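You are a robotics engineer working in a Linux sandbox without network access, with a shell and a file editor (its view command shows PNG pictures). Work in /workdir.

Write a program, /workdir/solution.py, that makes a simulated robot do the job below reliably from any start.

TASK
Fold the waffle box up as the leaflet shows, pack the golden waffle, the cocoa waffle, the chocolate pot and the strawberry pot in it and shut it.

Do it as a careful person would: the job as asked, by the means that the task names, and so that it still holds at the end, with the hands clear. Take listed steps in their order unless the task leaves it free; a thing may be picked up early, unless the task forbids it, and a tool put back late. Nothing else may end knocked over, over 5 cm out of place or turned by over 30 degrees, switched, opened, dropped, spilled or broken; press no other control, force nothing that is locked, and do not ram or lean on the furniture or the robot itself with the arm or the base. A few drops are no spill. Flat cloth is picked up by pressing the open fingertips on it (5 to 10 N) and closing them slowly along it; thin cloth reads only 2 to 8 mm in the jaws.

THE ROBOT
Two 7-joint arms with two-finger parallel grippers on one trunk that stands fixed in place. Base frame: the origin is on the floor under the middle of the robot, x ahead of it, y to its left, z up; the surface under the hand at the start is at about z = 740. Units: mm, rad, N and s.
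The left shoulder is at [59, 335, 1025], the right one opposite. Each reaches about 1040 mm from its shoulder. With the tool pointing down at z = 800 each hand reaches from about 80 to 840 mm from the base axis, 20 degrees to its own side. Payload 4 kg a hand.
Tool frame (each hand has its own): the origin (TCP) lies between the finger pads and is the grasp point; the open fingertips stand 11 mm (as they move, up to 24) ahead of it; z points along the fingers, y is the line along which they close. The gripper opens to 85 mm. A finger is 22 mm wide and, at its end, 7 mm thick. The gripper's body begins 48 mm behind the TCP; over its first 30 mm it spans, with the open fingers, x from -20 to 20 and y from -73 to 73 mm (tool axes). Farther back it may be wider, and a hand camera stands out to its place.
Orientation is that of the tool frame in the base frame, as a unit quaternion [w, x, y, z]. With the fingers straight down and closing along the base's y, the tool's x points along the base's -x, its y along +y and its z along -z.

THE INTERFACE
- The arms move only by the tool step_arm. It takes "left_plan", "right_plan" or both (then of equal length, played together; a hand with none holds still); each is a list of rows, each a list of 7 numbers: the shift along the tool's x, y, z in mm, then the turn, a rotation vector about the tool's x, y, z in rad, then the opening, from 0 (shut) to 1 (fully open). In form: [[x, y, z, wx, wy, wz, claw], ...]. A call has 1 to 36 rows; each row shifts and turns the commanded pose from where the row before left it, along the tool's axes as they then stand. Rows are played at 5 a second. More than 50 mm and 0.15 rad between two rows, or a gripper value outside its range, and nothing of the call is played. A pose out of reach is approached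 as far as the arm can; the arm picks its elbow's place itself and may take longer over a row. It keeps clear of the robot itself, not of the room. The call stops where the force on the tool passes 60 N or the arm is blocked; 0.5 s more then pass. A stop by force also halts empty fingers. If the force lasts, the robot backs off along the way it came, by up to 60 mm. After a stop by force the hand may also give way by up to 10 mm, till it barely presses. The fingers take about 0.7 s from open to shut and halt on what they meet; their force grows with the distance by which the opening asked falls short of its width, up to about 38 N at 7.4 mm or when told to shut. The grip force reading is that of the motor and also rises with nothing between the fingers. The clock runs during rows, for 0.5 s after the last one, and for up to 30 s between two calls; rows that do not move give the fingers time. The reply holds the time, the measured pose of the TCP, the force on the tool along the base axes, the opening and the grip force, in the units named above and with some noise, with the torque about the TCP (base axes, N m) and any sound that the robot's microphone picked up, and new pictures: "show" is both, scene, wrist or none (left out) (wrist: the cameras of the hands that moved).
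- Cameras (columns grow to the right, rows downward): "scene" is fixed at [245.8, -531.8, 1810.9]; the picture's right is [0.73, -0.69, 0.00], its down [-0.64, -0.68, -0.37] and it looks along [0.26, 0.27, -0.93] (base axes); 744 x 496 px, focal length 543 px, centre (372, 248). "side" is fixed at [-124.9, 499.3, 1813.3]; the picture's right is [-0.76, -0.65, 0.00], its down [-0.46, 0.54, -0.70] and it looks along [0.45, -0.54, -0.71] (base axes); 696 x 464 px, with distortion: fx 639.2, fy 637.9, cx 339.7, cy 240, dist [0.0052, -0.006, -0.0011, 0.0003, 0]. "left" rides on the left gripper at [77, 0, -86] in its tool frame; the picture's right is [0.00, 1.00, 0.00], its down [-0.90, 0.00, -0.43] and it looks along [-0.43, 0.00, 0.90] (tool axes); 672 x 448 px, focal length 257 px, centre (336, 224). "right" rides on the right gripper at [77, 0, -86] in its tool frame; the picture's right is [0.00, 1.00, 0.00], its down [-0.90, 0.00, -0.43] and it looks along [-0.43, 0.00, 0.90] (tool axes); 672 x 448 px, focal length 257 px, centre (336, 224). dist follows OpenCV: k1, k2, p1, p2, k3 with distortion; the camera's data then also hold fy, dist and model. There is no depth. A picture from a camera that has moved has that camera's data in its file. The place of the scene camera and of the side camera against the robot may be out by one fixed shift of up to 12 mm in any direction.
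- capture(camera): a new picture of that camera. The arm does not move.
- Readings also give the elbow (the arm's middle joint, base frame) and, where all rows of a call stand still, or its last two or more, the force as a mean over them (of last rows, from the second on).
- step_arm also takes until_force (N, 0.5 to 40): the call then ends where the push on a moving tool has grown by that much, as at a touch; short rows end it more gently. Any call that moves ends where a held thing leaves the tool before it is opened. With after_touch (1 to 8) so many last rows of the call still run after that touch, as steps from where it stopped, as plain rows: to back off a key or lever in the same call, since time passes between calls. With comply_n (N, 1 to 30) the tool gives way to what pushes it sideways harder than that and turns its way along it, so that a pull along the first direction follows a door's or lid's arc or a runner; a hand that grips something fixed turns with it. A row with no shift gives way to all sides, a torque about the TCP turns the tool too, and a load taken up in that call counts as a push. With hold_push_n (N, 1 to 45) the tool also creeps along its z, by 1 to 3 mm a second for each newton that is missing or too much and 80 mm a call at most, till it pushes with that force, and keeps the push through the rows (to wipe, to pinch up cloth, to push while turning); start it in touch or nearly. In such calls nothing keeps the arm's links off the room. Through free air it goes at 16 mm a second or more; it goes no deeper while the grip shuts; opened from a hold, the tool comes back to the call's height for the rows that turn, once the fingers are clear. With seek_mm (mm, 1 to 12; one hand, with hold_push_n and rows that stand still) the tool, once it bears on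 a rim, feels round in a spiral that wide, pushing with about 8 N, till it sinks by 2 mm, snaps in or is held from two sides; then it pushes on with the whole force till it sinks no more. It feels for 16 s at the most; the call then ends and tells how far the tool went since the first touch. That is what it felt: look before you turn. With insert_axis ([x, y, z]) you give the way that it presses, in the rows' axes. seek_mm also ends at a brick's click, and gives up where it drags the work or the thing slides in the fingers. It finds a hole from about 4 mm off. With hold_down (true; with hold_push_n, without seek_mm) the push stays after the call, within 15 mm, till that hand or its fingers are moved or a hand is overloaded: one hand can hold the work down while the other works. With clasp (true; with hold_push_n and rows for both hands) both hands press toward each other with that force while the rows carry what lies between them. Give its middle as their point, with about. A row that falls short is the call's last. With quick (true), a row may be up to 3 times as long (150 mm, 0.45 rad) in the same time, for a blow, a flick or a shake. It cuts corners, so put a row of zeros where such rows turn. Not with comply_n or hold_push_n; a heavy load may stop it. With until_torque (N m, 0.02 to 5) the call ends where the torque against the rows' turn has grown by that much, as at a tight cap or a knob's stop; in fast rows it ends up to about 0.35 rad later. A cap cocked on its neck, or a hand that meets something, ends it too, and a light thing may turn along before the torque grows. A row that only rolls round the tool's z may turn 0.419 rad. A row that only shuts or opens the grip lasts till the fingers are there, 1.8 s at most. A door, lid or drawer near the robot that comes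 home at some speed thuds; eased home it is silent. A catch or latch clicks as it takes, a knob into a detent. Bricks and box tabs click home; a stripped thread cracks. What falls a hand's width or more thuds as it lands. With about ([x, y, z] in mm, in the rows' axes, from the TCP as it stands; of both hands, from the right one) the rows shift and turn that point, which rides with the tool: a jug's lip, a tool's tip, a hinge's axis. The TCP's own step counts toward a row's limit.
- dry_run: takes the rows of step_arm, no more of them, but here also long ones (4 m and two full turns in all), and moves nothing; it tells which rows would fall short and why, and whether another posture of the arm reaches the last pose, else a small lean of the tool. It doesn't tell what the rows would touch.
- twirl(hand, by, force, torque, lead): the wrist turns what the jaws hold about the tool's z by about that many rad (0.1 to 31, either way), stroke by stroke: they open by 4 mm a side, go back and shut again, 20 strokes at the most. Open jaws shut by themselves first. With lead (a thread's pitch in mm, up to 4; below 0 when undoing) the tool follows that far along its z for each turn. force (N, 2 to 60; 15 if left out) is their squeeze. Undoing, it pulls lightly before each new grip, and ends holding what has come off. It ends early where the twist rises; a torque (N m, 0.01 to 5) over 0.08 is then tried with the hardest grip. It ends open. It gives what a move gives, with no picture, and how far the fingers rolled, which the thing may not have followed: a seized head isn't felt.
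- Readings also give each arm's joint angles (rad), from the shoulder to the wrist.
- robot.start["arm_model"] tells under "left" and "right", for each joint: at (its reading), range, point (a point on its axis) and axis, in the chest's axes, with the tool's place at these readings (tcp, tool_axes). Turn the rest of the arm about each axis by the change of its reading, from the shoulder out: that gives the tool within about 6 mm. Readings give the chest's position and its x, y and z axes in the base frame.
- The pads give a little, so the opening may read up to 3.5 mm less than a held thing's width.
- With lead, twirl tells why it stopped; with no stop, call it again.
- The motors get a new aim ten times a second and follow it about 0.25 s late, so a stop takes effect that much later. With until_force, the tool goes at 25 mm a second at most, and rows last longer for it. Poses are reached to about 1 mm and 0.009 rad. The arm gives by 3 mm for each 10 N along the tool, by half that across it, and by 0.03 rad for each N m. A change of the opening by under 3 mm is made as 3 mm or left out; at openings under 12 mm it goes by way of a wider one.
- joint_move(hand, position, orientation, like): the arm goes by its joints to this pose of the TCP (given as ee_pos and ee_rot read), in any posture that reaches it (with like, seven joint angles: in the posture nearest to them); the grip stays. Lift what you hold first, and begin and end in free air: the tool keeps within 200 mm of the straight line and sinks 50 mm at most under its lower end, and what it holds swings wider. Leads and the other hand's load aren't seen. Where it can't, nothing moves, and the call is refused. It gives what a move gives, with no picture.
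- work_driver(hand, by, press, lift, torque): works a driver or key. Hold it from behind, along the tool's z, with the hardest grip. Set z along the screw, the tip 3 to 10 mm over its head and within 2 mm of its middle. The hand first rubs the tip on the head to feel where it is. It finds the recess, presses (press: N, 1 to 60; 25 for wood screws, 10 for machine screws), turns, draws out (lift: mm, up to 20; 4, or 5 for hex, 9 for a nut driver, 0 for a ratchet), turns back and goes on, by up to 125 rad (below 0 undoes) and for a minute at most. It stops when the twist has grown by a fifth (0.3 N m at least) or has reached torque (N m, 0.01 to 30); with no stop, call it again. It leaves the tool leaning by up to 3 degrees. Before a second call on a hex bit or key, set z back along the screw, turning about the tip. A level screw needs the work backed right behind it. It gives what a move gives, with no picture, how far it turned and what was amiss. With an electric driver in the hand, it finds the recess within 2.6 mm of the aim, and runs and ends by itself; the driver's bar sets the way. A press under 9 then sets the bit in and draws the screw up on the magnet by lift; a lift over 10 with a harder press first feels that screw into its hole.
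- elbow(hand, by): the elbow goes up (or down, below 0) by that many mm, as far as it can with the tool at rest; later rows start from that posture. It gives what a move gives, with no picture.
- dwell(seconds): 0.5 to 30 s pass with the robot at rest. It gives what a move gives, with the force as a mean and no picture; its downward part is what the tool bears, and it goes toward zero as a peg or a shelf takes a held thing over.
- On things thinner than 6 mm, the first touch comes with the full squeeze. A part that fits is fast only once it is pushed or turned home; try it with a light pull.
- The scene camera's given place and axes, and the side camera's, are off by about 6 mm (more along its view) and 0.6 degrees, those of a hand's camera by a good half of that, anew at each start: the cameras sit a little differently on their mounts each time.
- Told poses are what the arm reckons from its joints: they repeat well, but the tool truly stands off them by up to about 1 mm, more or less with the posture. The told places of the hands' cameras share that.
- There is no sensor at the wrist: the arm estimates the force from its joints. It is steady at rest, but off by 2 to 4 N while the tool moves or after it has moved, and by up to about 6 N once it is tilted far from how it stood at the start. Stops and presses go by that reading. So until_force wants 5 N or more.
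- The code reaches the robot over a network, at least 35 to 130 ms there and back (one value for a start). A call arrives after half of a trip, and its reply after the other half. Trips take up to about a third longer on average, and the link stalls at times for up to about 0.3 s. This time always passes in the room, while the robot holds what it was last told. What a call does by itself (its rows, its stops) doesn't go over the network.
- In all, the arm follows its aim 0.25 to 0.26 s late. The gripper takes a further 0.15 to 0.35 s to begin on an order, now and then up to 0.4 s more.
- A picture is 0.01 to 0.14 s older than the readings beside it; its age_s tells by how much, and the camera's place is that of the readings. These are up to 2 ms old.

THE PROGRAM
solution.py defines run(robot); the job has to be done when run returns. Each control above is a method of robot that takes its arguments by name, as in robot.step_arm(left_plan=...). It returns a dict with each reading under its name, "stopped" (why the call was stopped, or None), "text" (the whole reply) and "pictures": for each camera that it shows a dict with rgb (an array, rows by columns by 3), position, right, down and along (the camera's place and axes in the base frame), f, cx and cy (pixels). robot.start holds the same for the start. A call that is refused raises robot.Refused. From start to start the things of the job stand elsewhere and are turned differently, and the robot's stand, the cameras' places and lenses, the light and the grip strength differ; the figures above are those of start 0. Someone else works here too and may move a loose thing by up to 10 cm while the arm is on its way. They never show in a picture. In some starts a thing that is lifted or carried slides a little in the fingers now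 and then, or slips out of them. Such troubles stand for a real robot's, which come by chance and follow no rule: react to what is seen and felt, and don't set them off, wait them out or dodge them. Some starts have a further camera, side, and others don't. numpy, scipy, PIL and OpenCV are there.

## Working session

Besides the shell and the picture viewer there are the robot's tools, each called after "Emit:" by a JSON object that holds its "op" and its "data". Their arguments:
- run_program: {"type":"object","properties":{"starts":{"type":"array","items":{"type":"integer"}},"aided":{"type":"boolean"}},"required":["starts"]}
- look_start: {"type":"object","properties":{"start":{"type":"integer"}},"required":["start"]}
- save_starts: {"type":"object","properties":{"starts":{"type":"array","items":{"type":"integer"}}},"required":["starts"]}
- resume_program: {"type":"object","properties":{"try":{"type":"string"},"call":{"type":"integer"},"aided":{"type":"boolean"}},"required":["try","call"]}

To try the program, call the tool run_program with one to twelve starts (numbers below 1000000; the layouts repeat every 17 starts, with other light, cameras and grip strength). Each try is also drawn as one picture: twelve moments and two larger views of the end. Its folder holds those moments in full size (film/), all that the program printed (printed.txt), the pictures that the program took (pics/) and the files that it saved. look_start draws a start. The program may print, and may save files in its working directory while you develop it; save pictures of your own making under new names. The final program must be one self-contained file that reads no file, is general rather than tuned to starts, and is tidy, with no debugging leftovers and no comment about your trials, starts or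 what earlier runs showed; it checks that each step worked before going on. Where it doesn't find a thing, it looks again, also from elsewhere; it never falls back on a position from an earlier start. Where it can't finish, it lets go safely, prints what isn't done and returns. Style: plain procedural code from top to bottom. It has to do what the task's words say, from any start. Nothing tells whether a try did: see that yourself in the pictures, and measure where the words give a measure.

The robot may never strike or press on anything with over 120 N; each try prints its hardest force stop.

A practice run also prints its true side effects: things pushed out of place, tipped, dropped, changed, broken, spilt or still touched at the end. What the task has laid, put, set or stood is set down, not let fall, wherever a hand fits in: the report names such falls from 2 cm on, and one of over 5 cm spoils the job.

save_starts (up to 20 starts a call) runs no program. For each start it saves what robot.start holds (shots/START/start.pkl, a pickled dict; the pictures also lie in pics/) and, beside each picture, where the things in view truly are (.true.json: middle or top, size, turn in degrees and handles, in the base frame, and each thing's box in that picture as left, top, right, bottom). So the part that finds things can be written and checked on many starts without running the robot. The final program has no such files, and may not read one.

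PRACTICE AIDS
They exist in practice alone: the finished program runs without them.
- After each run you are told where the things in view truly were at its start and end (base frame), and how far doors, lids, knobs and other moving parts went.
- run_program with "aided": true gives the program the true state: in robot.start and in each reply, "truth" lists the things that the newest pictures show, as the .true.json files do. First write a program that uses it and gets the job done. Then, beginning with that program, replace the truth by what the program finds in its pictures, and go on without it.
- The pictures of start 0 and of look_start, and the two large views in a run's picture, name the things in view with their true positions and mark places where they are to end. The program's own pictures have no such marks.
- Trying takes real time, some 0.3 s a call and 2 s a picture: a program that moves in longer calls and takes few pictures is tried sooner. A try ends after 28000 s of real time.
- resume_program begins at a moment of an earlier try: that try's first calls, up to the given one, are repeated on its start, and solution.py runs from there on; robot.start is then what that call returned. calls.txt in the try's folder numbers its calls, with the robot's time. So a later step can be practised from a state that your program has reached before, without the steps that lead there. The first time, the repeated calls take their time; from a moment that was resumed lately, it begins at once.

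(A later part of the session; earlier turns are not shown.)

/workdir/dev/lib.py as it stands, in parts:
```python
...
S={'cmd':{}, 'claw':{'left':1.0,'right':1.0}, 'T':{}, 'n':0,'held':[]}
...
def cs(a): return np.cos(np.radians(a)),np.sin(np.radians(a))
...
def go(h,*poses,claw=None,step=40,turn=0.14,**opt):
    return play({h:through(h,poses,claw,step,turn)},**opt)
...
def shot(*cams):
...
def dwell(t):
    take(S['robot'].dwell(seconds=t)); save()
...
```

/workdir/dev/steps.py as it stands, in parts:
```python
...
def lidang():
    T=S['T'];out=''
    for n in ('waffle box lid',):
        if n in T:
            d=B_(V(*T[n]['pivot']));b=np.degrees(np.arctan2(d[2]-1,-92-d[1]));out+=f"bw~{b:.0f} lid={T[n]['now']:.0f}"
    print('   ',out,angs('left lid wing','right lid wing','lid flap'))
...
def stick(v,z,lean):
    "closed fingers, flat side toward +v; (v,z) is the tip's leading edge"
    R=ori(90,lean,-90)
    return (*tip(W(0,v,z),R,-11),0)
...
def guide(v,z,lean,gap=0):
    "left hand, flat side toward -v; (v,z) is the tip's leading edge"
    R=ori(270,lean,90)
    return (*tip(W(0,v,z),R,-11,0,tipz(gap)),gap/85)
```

```bash
cd /workdir; ./lg; ./last 3 1
```

```text
runs/054_start12
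max 132.6
rest 74.7
max 160.8
rest 94.9
max 160.0
rest 94.7
#116 shot box [442.0, -177.0, 741.0] 175.0 tilt 0 bw=-0 fw=90 iw=92 lbe=84 lfe=90 llw=95 ls=89 lf=75 rbe=83 rfe=90 rs=89 wt=87 
frame 441.8,-176.8,740.0 -4.8 5
#117 t=248 L p=-0.3,25.7,26.5 err=-0.3,0.1,-0.3 e=0.1 F=-2.1,-0.9,2.0 w=0.0 q=34,54,-19,83,2,33,-40
#118 t=250 L p=0.0,25.3,25.5 err=5.1,-5.2,16.5 e=0.8 F=0.2,-4.0,21.0 w=0.0 q=35,54,-18,83,2,32,-41
#119 shot box [442.0, -177.0, 741.0] 175.0 tilt 0 bw=0 fw=90 iw=92 lbe=84 llw=95 ls=89 lf=75 rbe=83 rs=89 wt=87 
#120 t=251 R p=-0.5,-324.1,31.9 err=-0.5,-1.1,-1.0 e=0.4 F=-0.8,1.4,1.0 w=56.1 q=-36,38,-15,116,19,28,3
#121 t=254 R p=-0.5,-322.7,36.1 err=-0.5,0.3,-1.0 e=0.5 F=0.5,1.9,0.6 w=2.1 q=-37,37,-15,116,19,29,3
    bw~-0 lid=0 left lid wing=95 right lid wing=95 lid flap=89
#122 t=258 R p=-0.1,-144.4,217.6 err=-0.1,-0.9,-1.0 e=0.4 F=-0.4,-0.6,-0.9 w=2.1 q=11,23,-15,103,31,73,-44
    bw~10 lid=75 left lid wing=95 right lid wing=95 lid flap=33
#124 t=262 R p=-0.7,-90.3,263.4 err=-0.7,-0.6,-0.9 e=0.4 F=0.2,-0.3,-5.4 w=2.1 q=18,24,-16,93,29,85,-47
    bw~73 lid=20 left lid wing=95 right lid wing=95 lid flap=29
    bw~73 lid=19 left lid wing=95 right lid wing=95 lid flap=30
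#126 shot box [441.0, -176.0, 743.0] 175.0 tilt 1 bw=70 fw=90 iw=92 lbe=88 ls=89 l=19 lf=30 rbe=88 rs=89 wt=87 
#127 t=268 R p=-0.5,-209.3,217.5 err=-0.5,-1.0,-0.2 e=0.6 F=-1.5,0.7,-0.2 w=2.1 q=-0,17,-12,109,28,63,-30
    bw~33 lid=29 left lid wing=95 right lid wing=95 lid flap=51
#128 t=271 R p=-0.4,-186.6,271.8 err=-0.4,-0.3,-0.2 e=0.2 F=-0.5,-0.8,0.4 w=40.3 q=2,15,-13,101,25,74,-28
    bw~29 lid=30 left lid wing=95 right lid wing=95 lid flap=56
#129 t=273 L p=-0.2,25.1,126.9 err=-0.2,-0.5,0.1 e=0.2 F=-1.2,0.2,2.1 w=0.0 q=34,45,-19,80,-0,45,-41
#132 shot box [441.0, -176.0, 741.0] 175.0 tilt 0 bw=28 lbe=84 llw=95 l=30 lf=56 rbe=84 rlw=95 wt=87 
   w 48.7 f 1.9 [0.7, -0.6, 1.0]
   w 48.7 f 1.8 [-2.7, 0.1, 0.3]
#141 shot box [441.0, -176.0, 741.0] 175.0 tilt 0 bw=28 fw=90 iw=92 lbe=84 lfe=90 ls=89 lf=56 rbe=84 rs=89 wt=87 
golden waffle -27.1,-33.6,12.0 -4.0 0
   w 51.2 f 1.2 [-2.3, -1.7, 0.2]
   w 51.2 f 0.9 [-2.2, -0.3, 3.0]
#150 shot box [441.0, -176.0, 741.0] 175.0 tilt 0 bw=28 fw=90 iw=92 lbe=84 lfe=90 ls=89 lf=56 rbe=84 rs=89 wt=87 
cocoa waffle -27.4,30.6,12.0 -4.0 0
   w 47.7 f 20.5 [-1.5, 1.0, 2.3]
   w 47.7 f 20.1 [-0.3, 0.2, 1.3]
#159 shot box [441.0, -176.0, 741.0] 175.0 tilt 0 bw=28 fw=90 iw=92 lbe=84 llw=95 ls=89 lf=56 rbe=84 rs=89 wt=87 
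chocolate pot 50.1,-33.2,13.0 -48.0 0
   w 47.7 f 20.7 [-1.4, -0.7, 1.9]
   w 47.7 f 20.5 [-1.4, -0.3, 0.6]
#168 shot box [441.0, -176.0, 741.0] 175.0 tilt 0 bw=28 fw=90 iw=92 lbe=84 llw=95 ls=89 lf=56 rbe=84 rs=89 wt=87 
strawberry pot 50.9,30.1,13.0 -48.0 0
#169 t=345 L p=0.5,112.7,34.5 err=0.5,0.8,-1.2 e=0.1 F=-3.0,-1.6,-0.5 w=0.0 q=44,47,10,94,-34,37,-96
#170 t=350 R p=-0.2,-256.8,58.0 err=-0.2,0.1,-0.7 e=0.5 F=-0.6,-0.9,1.3 w=0.0 q=-32,35,-7,115,-17,37,-54
#171 shot box [441.0, -176.0, 741.0] 175.0 tilt 0 bw=28 fw=90 iw=92 llw=95 ls=89 l=30 lf=56 rlw=95 rs=89 wt=87 
    bw~29 lid=30 left lid wing=95 right lid wing=95 lid flap=56
#172 t=353 R p=-0.4,-168.5,55.7 err=-0.4,-1.6,-1.0 e=0.4 F=0.6,0.5,1.1 w=0.0 q=-21,34,-8,120,-20,31,-63
    bw~41 lid=46 left lid wing=95 right lid wing=95 lid flap=56
#173 t=354 R p=-0.9,-142.6,60.5 err=-0.9,-1.7,-1.1 e=0.4 F=0.1,1.0,1.4 w=0.0 q=-12,32,-5,120,-19,30,-70
    bw~50 lid=51 left lid wing=95 right lid wing=95 lid flap=56
#174 t=355 R p=-1.1,-124.7,65.9 err=-1.1,-1.6,-0.2 e=0.2 F=-1.2,-1.6,0.7 w=0.0 q=-6,31,-3,120,-18,30,-75
    bw~70 lid=41 left lid wing=95 right lid wing=95 lid flap=56
#175 t=355 R p=-0.4,-113.9,67.0 err=-0.4,-1.6,-0.6 e=0.2 F=-0.8,-0.6,0.1 w=0.0 q=-1,31,0,120,-16,30,-80
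    bw~81 lid=41 left lid wing=95 right lid wing=95 lid flap=56
#176 t=356 R p=-0.8,-106.4,67.7 err=-0.8,-0.9,-0.4 e=0.4 F=1.2,-0.8,0.7 w=0.0 q=4,30,2,120,-14,30,-84
    bw~89 lid=42 left lid wing=95 right lid wing=95 lid flap=56
#177 t=358 R p=-0.8,-92.1,92.1 err=-0.8,-1.1,-0.3 e=0.3 F=-1.1,0.4,1.0 w=0.0 q=16,28,10,117,-8,36,-96
    bw~89 lid=49 left lid wing=95 right lid wing=95 lid flap=56
#179 shot box [441.0, -174.0, 741.0] 175.0 tilt 0 bw=86 fw=90 iw=92 lbe=89 llw=95 ls=89 l=50 rbe=89 rlw=95 wt=87 
```

View /workdir/v/a.png

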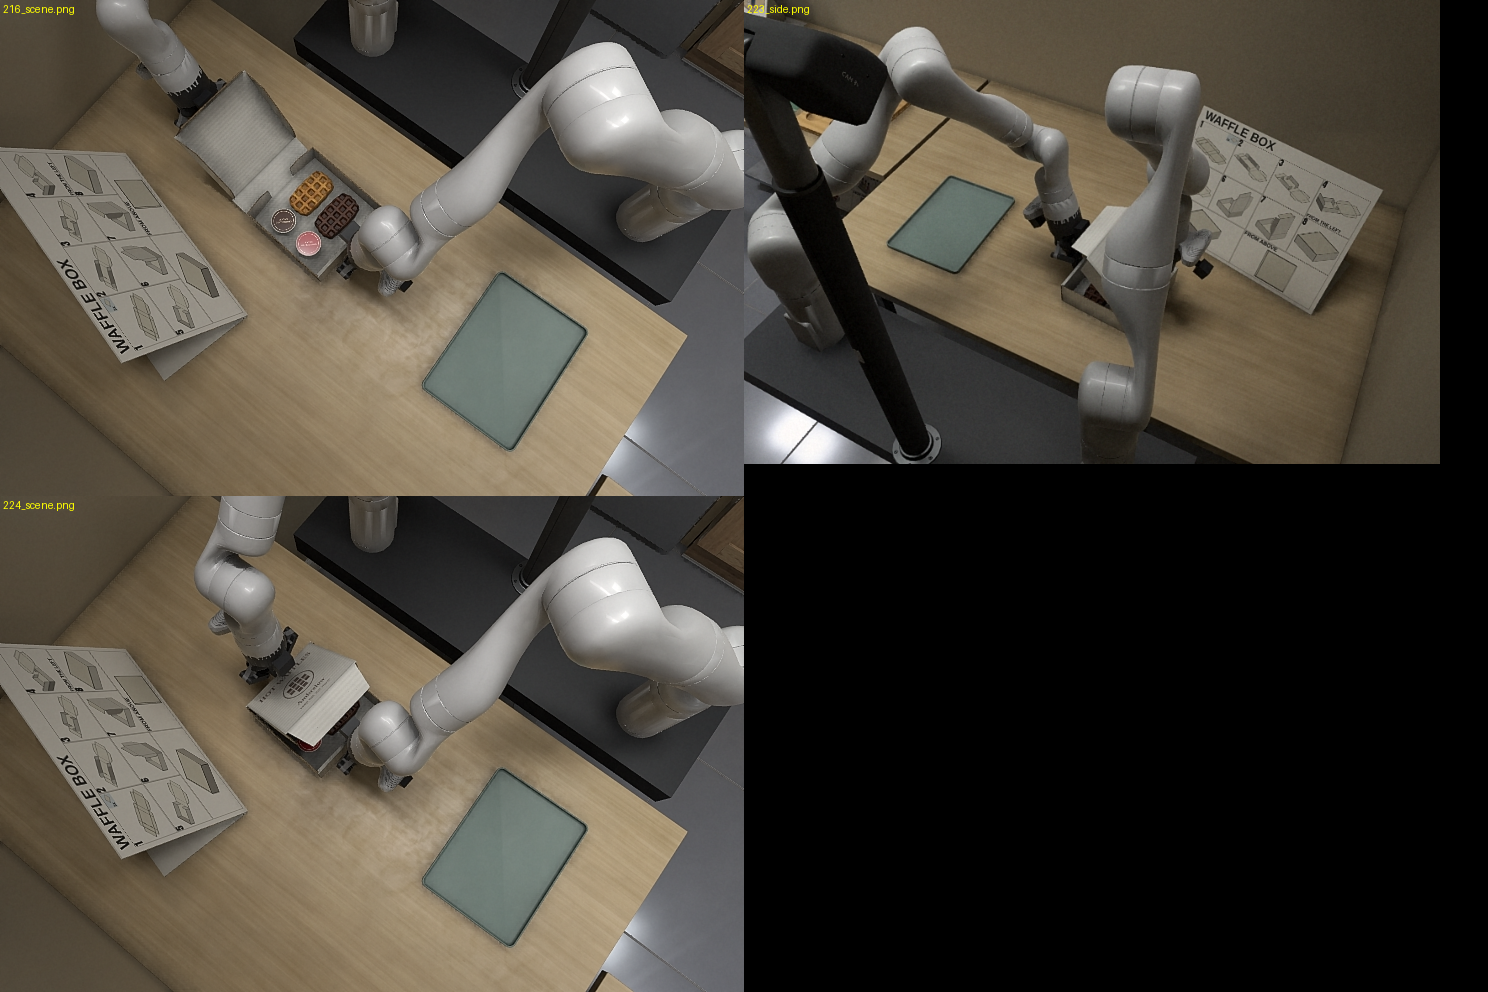

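```bash
cd /workdir
cat >> dev/steps.py <<'E'
def onlid(lam,s,lean=0):
    c,sn=cs(lam);return stick(-92+s*sn-0.7*c,54.2+s*c+0.7*sn,lean)
E
cat > dev/e1.py <<'E'
def main():
    S['quiet']=0;S['q']=0;L='left';h='right'
    go(h,onlid(55,22),step=5);lidang()
    go(L,guide(140,30,12),guide(135,60,4));shot(L);lidang()
    go(h,onlid(60,25),onlid(64,45),onlid(68,70),step=8);lidang()
    for v in (115,105,95,88,83):
        go(L,guide(v,60,4),step=4);lidang()
    shot('side','scene')
    for a in (72,76,80):
        go(h,onlid(a,70),step=3);lidang()
    go(L,guide(100,64,4),guide(130,100,10),step=8);lidang()
    go(h,onlid(84,90),onlid(88,120),onlid(92,150),step=8);lidang()
    dwell(8);lidang()
    go(h,stick(58,75,0),step=5);lidang()
    go(h,stick(0,250,0),step=15);lidang()
    dwell(10)
    shot('scene','side');lidang()
E
./mk dev/lib.py dev/steps.py dev/e1.py -r 054 179
```

```text
runs/054_start12 state at 179
```

Emit:
{"op": "resume_program", "data": {"try": "054_start12", "call": 179, "aided": true}}

```text
start 12: the program ran to its end; ended at 402 s after 22 calls; force stops 0; side effects: none; picture: runs/055_start12/film.png
truly, at the start (base frame, mm): waffle box middle [427.0, -95.0, 741.0], turned 173.0 degrees; golden waffle middle [527.0, 274.0, 754.0], turned -84.0 degrees; waffle box inside top [427.0, -96.0, 742.0], turned 173.0 degrees; cocoa waffle middle [439.0, 272.0, 754.0], turned -93.0 degrees; chocolate pot middle [353.0, 312.0, 755.0], turned -89.0 degrees; strawberry pot middle [355.0, 228.0, 755.0], turned -89.0 degrees; waffle box right front ear middle [328.0, 38.0, 741.0], turned to -0.0 degrees (shut 90.0, open 0.0); waffle box front wall middle [442.0, 23.0, 741.0], turned to -0.0 degrees (shut 90.0, open 0.0);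 waffle box wall top middle [446.0, 53.0, 741.0], turned to -0.0 degrees (shut 90.0, open 0.0); waffle box inner wall middle [450.0, 81.0, 741.0], turned to -0.0 degrees (shut 90.0, open 0.0); waffle box right side middle [312.0, -80.0, 741.0], turned to -0.0 degrees (shut 90.0, open 0.0); order tray middle [442.0, 272.0, 746.0], turned -89.0 degrees; waffle box left front ear middle [557.0, 8.0, 741.0], turned to -0.0 degrees (shut 90.0, open 0.0); waffle box left side middle [542.0, -110.0, 741.0], turned to -0.0 degrees (shut 90.0, open 0.0); waffle box right back ear middle [298.0, -198.0, 741.0], turned to 0.0 degrees (shut 90.0, open 0.0); waffle box back wall middle [412.0, -213.0, 741.0], turned to -0.0 degrees (shut 90.0, open 0.0)
truly, at the end (base frame, mm): waffle box middle [441.0, -165.0, 741.0], turned 175.0 degrees; golden waffle middle [411.0, -201.0, 752.0], turned -4.0 degrees; cocoa waffle middle [417.0, -133.0, 752.0], turned -5.0 degrees; waffle box wall top middle [449.0, -75.0, 795.0], turned to 86.9 degrees (shut 90.0, open 0.0); waffle box front wall middle [449.0, -73.0, 768.0], turned to 89.5 degrees (shut 90.0, open 0.0); waffle box inner wall middle [448.0, -78.0, 769.0], turned to 92.3 degrees (shut 90.0, open 0.0); waffle box lid middle [441.0, -168.0, 792.0], turned to 92.0 degrees (shut 90.0, open 0.0); waffle box left lid wing middle [524.0, -172.0, 770.0], turned to 94.7 degrees (shut 90.0, open 0.0); waffle box right lid wing middle [358.0, -158.0, 770.0], turned to 94.6 degrees (shut 90.0, open 0.0); waffle box left side middle [529.0, -172.0, 768.0], turned to 89.4 degrees (shut 90.0, open 0.0); waffle box right side middle [352.0, -157.0, 768.0], turned to 89.4 degrees (shut 90.0, open 0.0); waffle box back wall middle [433.0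, -256.0, 768.0], turned to 90.0 degrees (shut 90.0, open 0.0); waffle box right back ear middle [374.0, -249.0, 768.0], turned to 89.6 degrees (shut 90.0, open 0.0); order tray middle [442.0, 272.0, 746.0], turned -89.0 degrees; waffle box leaflet middle [714.0, -386.0, 873.0], turned -104.0 degrees
truly, parts that move: waffle box right front ear turns from 90 (shut) to 0 (open) degrees: -0 at the start, -0 to -0 on the way, -0 at the end; waffle box front wall turns from 90 (shut) to 0 (open) degrees: -0 at the start, -0 to 89.5 on the way, 89.5 at the end; waffle box wall top turns from 90 (shut) to 0 (open) degrees: -0 at the start, -0 to 87.3 on the way, 86.9 at the end; waffle box inner wall turns from 90 (shut) to 0 (open) degrees: -0 at the start, -0 to 92.3 on the way, 92.3 at the end; waffle box right side turns from 90 (shut) to 0 (open) degrees: -0 at the start, -0 to 89.4 on the way, 89.4 at the end; waffle box left front ear turns from 90 (shut) to 0 (open) degrees: -0 at the start, -0 to -0 on the way, -0 at the end; waffle box left side turns from 90 (shut) to 0 (open) degrees: -0 at the start, -0 to 89.4 on the way, 89.4 at the end; waffle box right back ear turns from 90 (shut) to 0 (open) degrees: 0 at the start, 0 to 90.1 on the way, 89.6 at the end
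```

```bash
cd /workdir; ./lg; ./last 5 0.9
```

```text
runs/055_start12
#180 t=360 R p=-0.5,-87.3,91.4 err=-0.5,-2.0,-0.4 e=0.3 F=-1.3,-1.6,2.8 w=0.0
    bw~94 lid=49 left lid wing=95 right lid wing=95 lid flap=60
#181 t=361 L p=-0.3,148.0,82.8 err=-0.3,0.3,-0.8 e=0.4 F=-2.5,-0.9,0.9 w=0.0
#182 shot box [441.0, -174.0, 741.0] 175.0 tilt 0 bw=90 fw=90 iw=92 lbe=90 llw=95 l=53 lf=60 rbe=90 rlw=95 wt=87 
    bw~93 lid=53 left lid wing=95 right lid wing=95 lid flap=60
#183 t=363 R p=-0.5,-39.9,104.9 err=-0.5,-1.5,-0.6 e=0.3 F=0.2,0.0,1.3 w=0.0
    bw~98 lid=66 left lid wing=95 right lid wing=95 lid flap=60
#184 t=365 L p=-0.3,128.2,82.3 err=-0.3,0.5,-1.3 e=0.4 F=0.7,1.3,1.1 w=0.0
    bw~98 lid=66 left lid wing=95 right lid wing=95 lid flap=60
#185 t=366 L p=0.0,118.7,82.5 err=0.0,1.0,-1.1 e=0.4 F=-1.6,0.8,1.0 w=0.0
    bw~97 lid=65 left lid wing=95 right lid wing=95 lid flap=70
#186 t=367 L p=-0.7,108.4,83.2 err=-0.7,0.7,-0.4 e=0.4 F=-1.6,0.2,1.8 w=0.0
    bw~98 lid=66 left lid wing=95 right lid wing=95 lid flap=89
#187 t=368 L p=-0.2,101.4,83.2 err=-0.2,0.8,-0.4 e=0.4 F=-1.3,0.8,0.6 w=0.0
    bw~98 lid=66 left lid wing=95 right lid wing=95 lid flap=98
#188 t=369 L p=-0.4,96.7,83.0 err=-0.4,1.0,-0.6 e=0.4 F=-1.8,1.6,1.3 w=0.0
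    bw~98 lid=66 left lid wing=95 right lid wing=95 lid flap=104
#190 shot box [441.0, -170.0, 741.0] 175.0 tilt 0 bw=90 fw=90 iw=92 lbe=90 llw=95 ls=89 l=66 lf=104 rbe=90 rlw=95 rs=89 wt=87 
#191 t=370 R p=-0.8,-38.0,100.2 err=-0.8,-1.4,-0.7 e=0.2 F=-0.1,-0.9,3.0 w=0.0
    bw~98 lid=71 left lid wing=95 right lid wing=95 lid flap=107
#192 t=371 R p=-0.6,-37.0,97.1 err=-0.6,-1.7,0.9 e=0.2 F=-0.7,-2.4,6.6 w=0.0
    bw~98 lid=74 left lid wing=95 right lid wing=95 lid flap=107
#193 t=372 R p=-0.8,-36.4,93.1 err=-0.8,-2.2,1.7 e=0.1 F=-0.8,-4.8,7.9 w=0.0
    bw~97 lid=78 left lid wing=95 right lid wing=95 lid flap=106
#194 t=375 L p=-0.4,145.8,121.4 err=-0.4,0.7,-0.7 e=0.2 F=-2.0,-1.8,0.8 w=0.0
    bw~97 lid=81 left lid wing=95 right lid wing=95 lid flap=96
#195 t=377 R p=-0.6,44.3,76.1 err=-0.6,-2.6,2.0 e=0.2 F=-1.9,-3.1,7.8 w=0.0
    bw~103 lid=92 left lid wing=95 right lid wing=95 lid flap=89
    bw~103 lid=92 left lid wing=95 right lid wing=95 lid flap=89
#197 t=388 R p=-1.1,45.9,98.0 err=-1.1,-1.1,-1.4 e=0.2 F=-0.3,-0.1,0.4 w=0.0
    bw~103 lid=92 left lid wing=95 right lid wing=95 lid flap=88
#198 t=391 R p=-0.6,-13.0,274.1 err=-0.6,-2.0,-0.3 e=0.2 F=-0.6,0.0,-0.4 w=0.0
    bw~103 lid=92 left lid wing=95 right lid wing=95 lid flap=88
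#201 shot box [441.0, -165.0, 741.0] 175.0 tilt 0 bw=90 fw=90 iw=92 lbe=90 llw=95 ls=89 l=92 lf=88 rbe=90 rlw=95 rs=89 wt=87 
    bw~103 lid=92 left lid wing=95 right lid wing=95 lid flap=88
```

View /workdir/v/a.png

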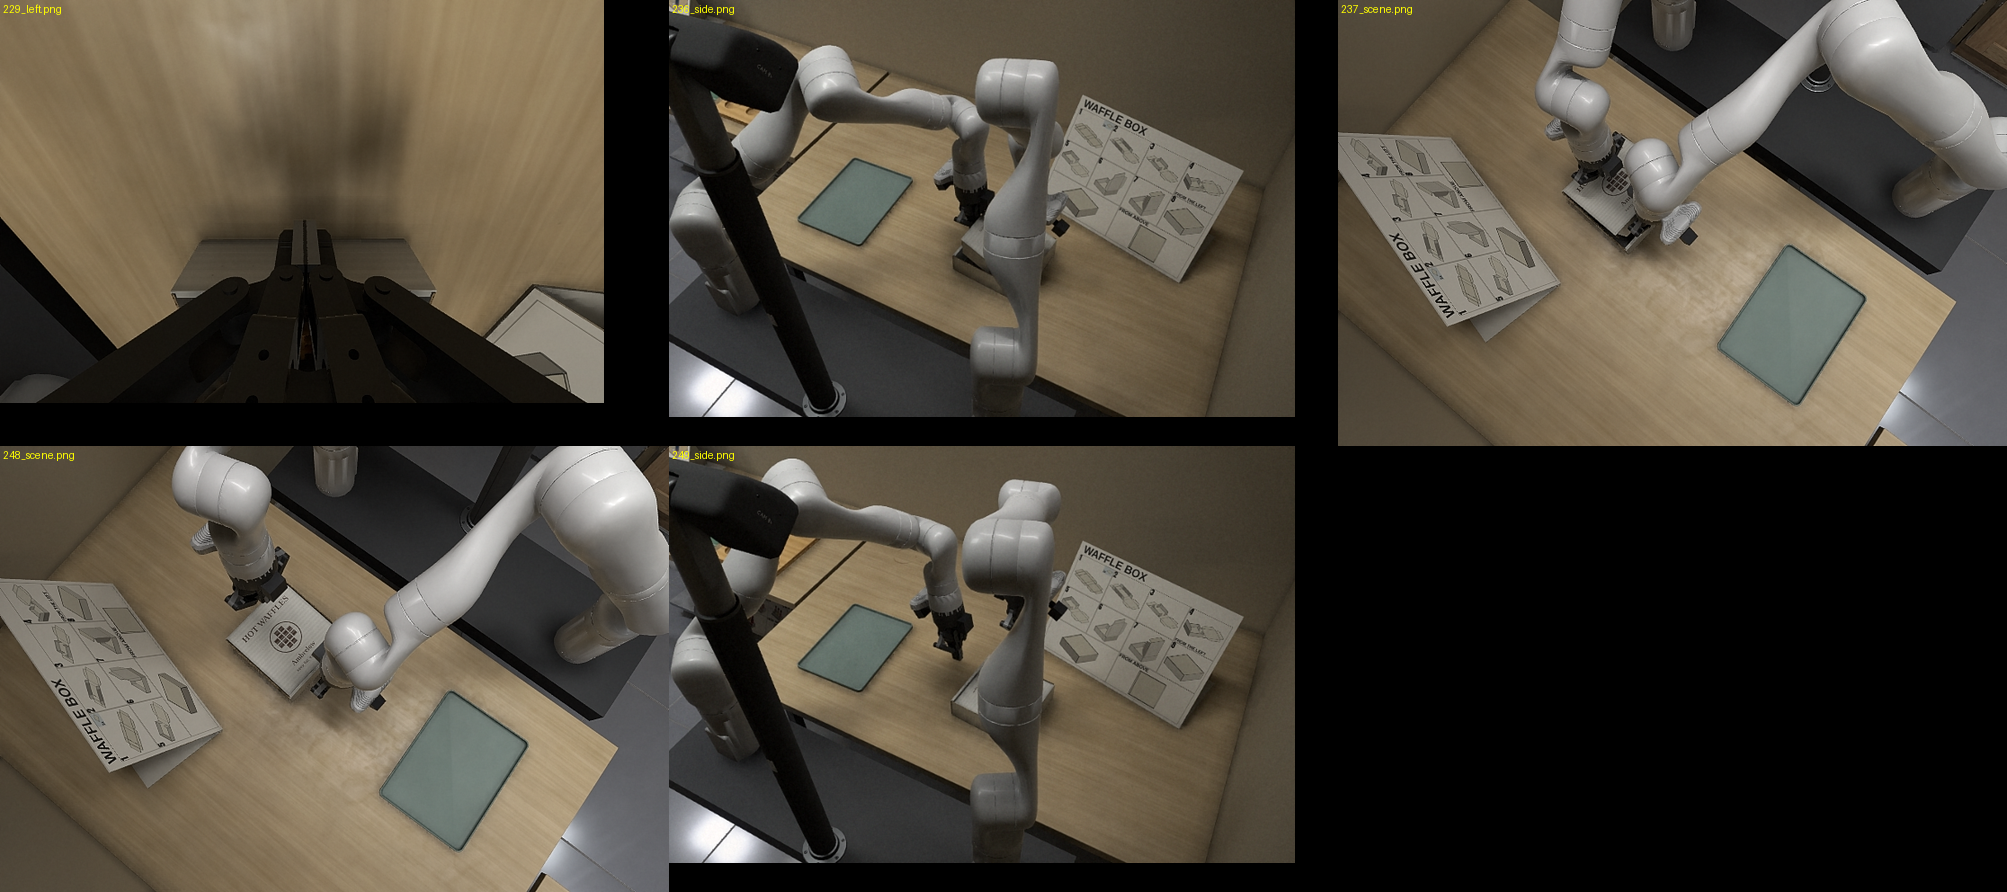

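```bash
cd /workdir; ls; wc dev/*.py; cat mk lg last
```

```text
__pycache__
dev
frames.pkl
kin.py
last
lg
mk
pics
runs
shots
solution.py
start0
tools.py
v
   17    24   670 dev/e1.py
   10    18   390 dev/e2.py
  168   607  8342 dev/lib.py
  135   504  6581 dev/lib_old.py
  249   640 12011 dev/steps.py
  579  1793 27994 total
#!/usr/bin/env python3
import sys,pickle,base64,glob,os,py_compile
os.chdir('/workdir')
a=sys.argv[1:];res=None
if '-r' in a:
    i=a.index('-r');res=(a[i+1],int(a[i+2]));a=a[:i]
s='\n'.join(open(f).read() for f in a)
if res:
    d=glob.glob(f'runs/{res[0]}*')[0]
    f=open(glob.glob(d+'/**/state.pkl',recursive=True)[0],'rb');st=None
    while True:
        try: x=pickle.load(f)
        except EOFError: break
        if x['n']<=res[1]: st=x
    print(d,'state at',st['n']);st['n']=res[1]
    s=s.replace('RESUME=None','RESUME='+repr(base64.b64encode(pickle.dumps(st)).decode()))
open('solution.py','w').write(s);py_compile.compile('solution.py',doraise=True)
#!/bin/bash
cd /workdir; d=$(ls -d runs/* | tail -1); echo $d; cat $(find $d -name log.txt)
#!/usr/bin/env python3
import sys,glob
sys.path.insert(0,'/workdir')
from tools import *
d=sorted(glob.glob('/workdir/runs/*'))[-1];n=int(sys.argv[1]);sc=float(sys.argv[2]) if len(sys.argv)>2 else 1
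fs=sorted(glob.glob(d+'/pics/*.png'))[-n:]
mont(fs,'/workdir/v/a.png',min(n,2 if n<5 else 3),sc)
```

```bash
cd /workdir; cat dev/lib.py
```

```text
import numpy as np, re, json, time, pickle
RESUME=None
from scipy.spatial.transform import Rotation as Rot
np.set_printoptions(suppress=True)
S={'cmd':{}, 'claw':{'left':1.0,'right':1.0}, 'T':{}, 'n':0,'held':[]}
HANDS=('left','right')
SIGN={'left':1,'right':-1}
def rot(axis,deg):
    a=np.array(axis,float); return Rot.from_rotvec(a/np.linalg.norm(a)*np.radians(deg)).as_matrix()
X,Y,Z=np.eye(3)
DOWN=np.array([[-1,0,0],[0,1,0],[0,0,-1.]])
def V(*a): return np.array(a,float)
def cs(a): return np.cos(np.radians(a)),np.sin(np.radians(a))
def print(*a):
    with open('log.txt','a') as f: f.write(' '.join(str(x) for x in a)+'\n')
def pose(h):
    r=S['r'];q=r[h+'_ee_rot']
    return np.array(r[h+'_ee_pos'],float), Rot.from_quat([q[1],q[2],q[3],q[0]]).as_matrix()
def sync(h): S['cmd'][h]=pose(h)
def take(r):
    S['r']=r; S['n']+=1
    for t in r.get('truth') or []: S['T'][t['name']]=t
    return r
def begin(robot):
    S['robot']=robot; take(robot.start); S['n']=0
    S['model']=robot.start.get('arm_model')
    for h in HANDS:
        sync(h); w=S['r'][h+'_gripper_width']; S['claw'][h]=0.0 if w<4 else min(1.0,w/85)
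    if RESUME:
        import base64; S.update(pickle.loads(base64.b64decode(RESUME)))
def save():
    with open('state.pkl','ab') as f: pickle.dump({k:v for k,v in S.items() if k not in ('robot','r')},f)
def fk(h,q):
    m=S['model'][h];R=np.eye(3);t=np.array(S['r']['chest position'],float);pts=[];axs=[]
    for a,p,d in zip(np.array(m['axis'],float),np.array(m['point'],float),np.array(q)-m['at']):
        pts.append(R@p+t);axs.append(R@a)
        Q=Rot.from_rotvec(a*d).as_matrix()
        t=R@(p-Q@p)+t;R=R@Q
    return R@m['tcp']+t,R@np.array(m['tool_axes']).T,np.array(pts),np.array(axs)
def bearing(h,p,R):
    w=p-310*R[:,2]-V(60,335*SIGN[h],0)
    return np.degrees(np.arctan2(w[1],w[0]))
def split(h,p,R):
    ax=np.cross(-Z,R[:,2]); n=np.linalg.norm(ax)
    tilt=ax/n*np.arctan2(n,-R[2,2]) if n>1e-9 else np.zeros(3)
    F=Rot.from_rotvec(-tilt).as_matrix()@R
    lo=bearing(h,p,R)-10*SIGN[h]
    return tilt,(np.degrees(np.arctan2(-F[1,0],-F[0,0]))-lo)%360+lo
def ik(h,p,R,swivel=-20):
    b=bearing(h,p,R); yaw=split(h,p,R)[1]; s=SIGN[h]
    q=np.radians([-s*b+swivel*.7,35,swivel,90,0,60,s*(180-yaw+b)])
    for _ in range(60):
        p1,R1,pts,axs=fk(h,q)
        e=np.r_[p-p1,300*Rot.from_matrix(R@R1.T).as_rotvec()]
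        if np.linalg.norm(e)<0.5: break
        J=np.c_[np.cross(axs,p1-pts),300*axs].T;J[:,2]=0
        d=J.T@np.linalg.solve(J@J.T+200*np.eye(6),e)
        q=q+d*min(1,0.3/np.abs(d).max())
    return q,np.linalg.norm(e)
def line(h,a,b,claw,step=40,turn=0.13):
    (p,R),(p1,R1)=a,b
    (t0,y0),(t1,y1)=split(h,p,R),split(h,p1,R1)
    n=max(1,int(np.ceil(max(np.linalg.norm(p1-p)/step,(np.linalg.norm(t1-t0)+np.radians(abs(y1-y0)))/turn)-1e-6)))
    return [(p+(p1-p)*k,Rot.from_rotvec(t0+(t1-t0)*k).as_matrix()@rot(Z,y0+(y1-y0)*k)@DOWN,claw) for k in np.arange(1,n+1)/n]
def through(h,poses,claw=None,step=40,turn=0.14):
    claw=S['claw'][h] if claw is None else claw
    out=[];a=S['cmd'][h]
    for b in poses:
        claw=b[2] if len(b)>2 else claw
        out+=line(h,a,b[:2],claw,step,turn);a=b[:2]
    return out
def torows(a,path):
    out=[];p,R=a
    for p1,R1,c in path:
        out.append([float(x) for x in (*(R.T@(p1-p)),*Rot.from_matrix(R.T@R1).as_rotvec(),c)]);p,R=p1,R1
    return out
class Abort(Exception): pass
def play(paths,**opt):
    n=max(len(p) for p in paths.values())
    paths={h:p+[p[-1]]*(n-len(p)) for h,p in paths.items()}
    for i in range(0,n,36):
        o=dict(opt)
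        if i+36<n: o.pop('show',None)
        r=take(S['robot'].step_arm(**{h+'_plan':torows(S['cmd'][h],p[i:i+36]) for h,p in paths.items()},**o))
        for h,p in paths.items():
            e=p[i:i+36][-1]; S['cmd'][h]=e[:2]; S['claw'][h]=e[2]
        log(paths)
        if r['stopped'] or 'hold_push_n' in opt:
            for h in (HANDS if r['stopped'] else paths):
                if h in paths or h not in S['held']: sync(h)
        S['held']=[h for h in S['held'] if h not in paths]+(list(paths) if opt.get('hold_down') else [])
        save()
        if r['stopped'] and 'left the tool' in r['stopped'] and not S.get('carry'):
            k=i+int(re.search(r'row (\d+)',r['stopped'])[1])-1
            return play({h:through(h,p[k:]) for h,p in paths.items()},**opt)
        if 'out of reach' in r['text'] or (r['stopped'] and 'until_force' not in opt): raise Abort
        if r['stopped']: break
    return r
def f1(v,n=1): return ','.join(f'{x:.{n}f}' for x in v)
def log(hs):
    if S.get('quiet'): return
    r=S['r'];s=f"#{S['n']} t={r['time']:.0f}"
    for h in hs:
        p,R=pose(h);c,Rc=S['cmd'][h]
        B=S.get('B',(V(0,0,0),np.eye(3)))
        s+=f" {h[0].upper()} p={f1(B[1].T@(p-B[0]))} err={f1(B[1].T@(p-c))} e={np.degrees(Rot.from_matrix(Rc.T@R).magnitude()):.1f} F={f1(B[1].T@np.array(r[h+'_wrist_force']))} w={r[h+'_gripper_width']}"
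        if S.get('q'): s+=' q='+f1(np.degrees(r[h+'_joint angles']),0)
    if r['stopped']: s+=' STOP '+str(r['stopped'])[:90]
    ex=[l[:200] for l in r['text'].split('\n') if not l.startswith(('time:','left_','right_','chest','stopped in','left joints allow','right joints allow','stops so far'))]
    print(s,*ex)
    with open('joints.jsonl','a') as f: f.write(json.dumps({k:v for k,v in r.items() if k.startswith(('left_','right_'))})+'\n')
def go(h,*poses,claw=None,step=40,turn=0.14,**opt):
    return play({h:through(h,poses,claw,step,turn)},**opt)
def jump(h,p,R,swivel=-20):
    q,e=ik(h,p,R,swivel);x=Rot.from_matrix(R).as_quat()
    print('jump',h,f1(np.degrees(q),0),round(e,1))
    take(S['robot'].joint_move(hand=h,position=[float(v) for v in p],orientation=[float(v) for v in (x[3],*x[:3])],like=[float(v) for v in q]))
    S['cmd'][h]=(p,R);S['held']=[k for k in S['held'] if k!=h];log([h]);save()
def shot(*cams):
    seen={}
    for c in cams or ('scene',):
        r=S['robot'].capture(camera=c); S['n']+=1
        for t in r.get('truth') or []: S['T'][t['name']]=t; seen[t['name']]=t
    s=f"#{S['n']} shot "; S['seen']=list(seen.values())
    for n in sorted(seen):
        t=seen[n]
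        if 'now' in t: s+=f"{''.join(w[0] for w in n[11:].split())}={t['now']:.0f} "
        elif n=='waffle box': s+=f"box {t['centre']} {t['yaw']} tilt {t['tilt']} "
    print(s); save()
def dwell(t):
    take(S['robot'].dwell(seconds=t)); save()
PIV={'waffle box back wall':(0,-92),'waffle box front wall':(0,92),'waffle box left side':(88.4,0),'waffle box right side':(-88.4,0)}
def true_frame(things=None):
    T={t['name']:t for t in (things or S.get('seen') or S['r']['truth'])}
    A=[(0,0)];B=[T['waffle box']['centre'][:2]]
    for k,v in PIV.items():
        if k in T: A.append(v);B.append(T[k]['pivot'][:2])
    A=np.array(A,float);B=np.array(B,float);a0,b0=A.mean(0),B.mean(0);A=A-a0;B=B-b0
    an=np.degrees(np.arctan2((A[:,0]*B[:,1]-A[:,1]*B[:,0]).sum(),(A*B).sum())) if len(A)>2 else T['waffle box']['yaw']+180
    R=rot(Z,an);S['B']=(V(*b0,740.0)-R@V(*a0,0),R);print('frame',f1(S['B'][0]),round(an,1),len(A))
def W(u,v,w): return S['B'][0]+S['B'][1]@V(u,v,w)
def ori(yaw=0,lean=0,toward=0):
    "tool down, turned by yaw; then the wrist leans by lean toward the compass direction (box frame)"
    d=rot(Z,toward)@X
    return S['B'][1]@rot(np.cross(Z,d),lean)@rot(Z,yaw)@DOWN
def tip(P,R,x=0,y=0,z=24.4):
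    return (P-R@V(x,y,z),R)
def still(h,n=3,**opt): return play({h:[(*S['cmd'][h],S['claw'][h])]*n},**opt)
def hold(h,u,v,R,N=40):
    go(h,tip(W(u,v,15),R),claw=0)
    go(h,tip(W(u,v,1),R),step=5)
    still(h,4,hold_push_n=N,hold_down=True,insert_axis=[float(x) for x in R.T@-Z])
def tipz(w): return -32.8+np.sqrt(57.5**2-(w/2-5.7)**2)
def padpose(hinge,out,yaw,lean=2.5,w=60,roll=0):
    "returns f(angle, radius) -> tool pose whose outer pad's tip edge lies on that arc; out = compass direction"
    d=rot(Z,out)@X
    R=rot(S['B'][1]@d,roll)@ori(yaw,lean,out)
    side=np.sign((S['B'][1]@d)@R[:,1]);x=11*np.sign(-R[2,0]) if roll else 0
    def f(a,r,dz=0):
        a=np.radians(a); P=V(*hinge,0.2+dz)+r*(np.cos(a)*d+np.sin(a)*Z)
        return (*tip(W(*P),R,x,w/2*side,tipz(w)),w/85)
    return f
def unhold(h,z=120):
    p,R=S['cmd'][h]; go(h,(p+30*Z,R),(p+z*Z,R)); sync(h)
def run(robot):
    begin(robot)
    try: main()
    except Abort: print('ABORT'); shot('scene')
```

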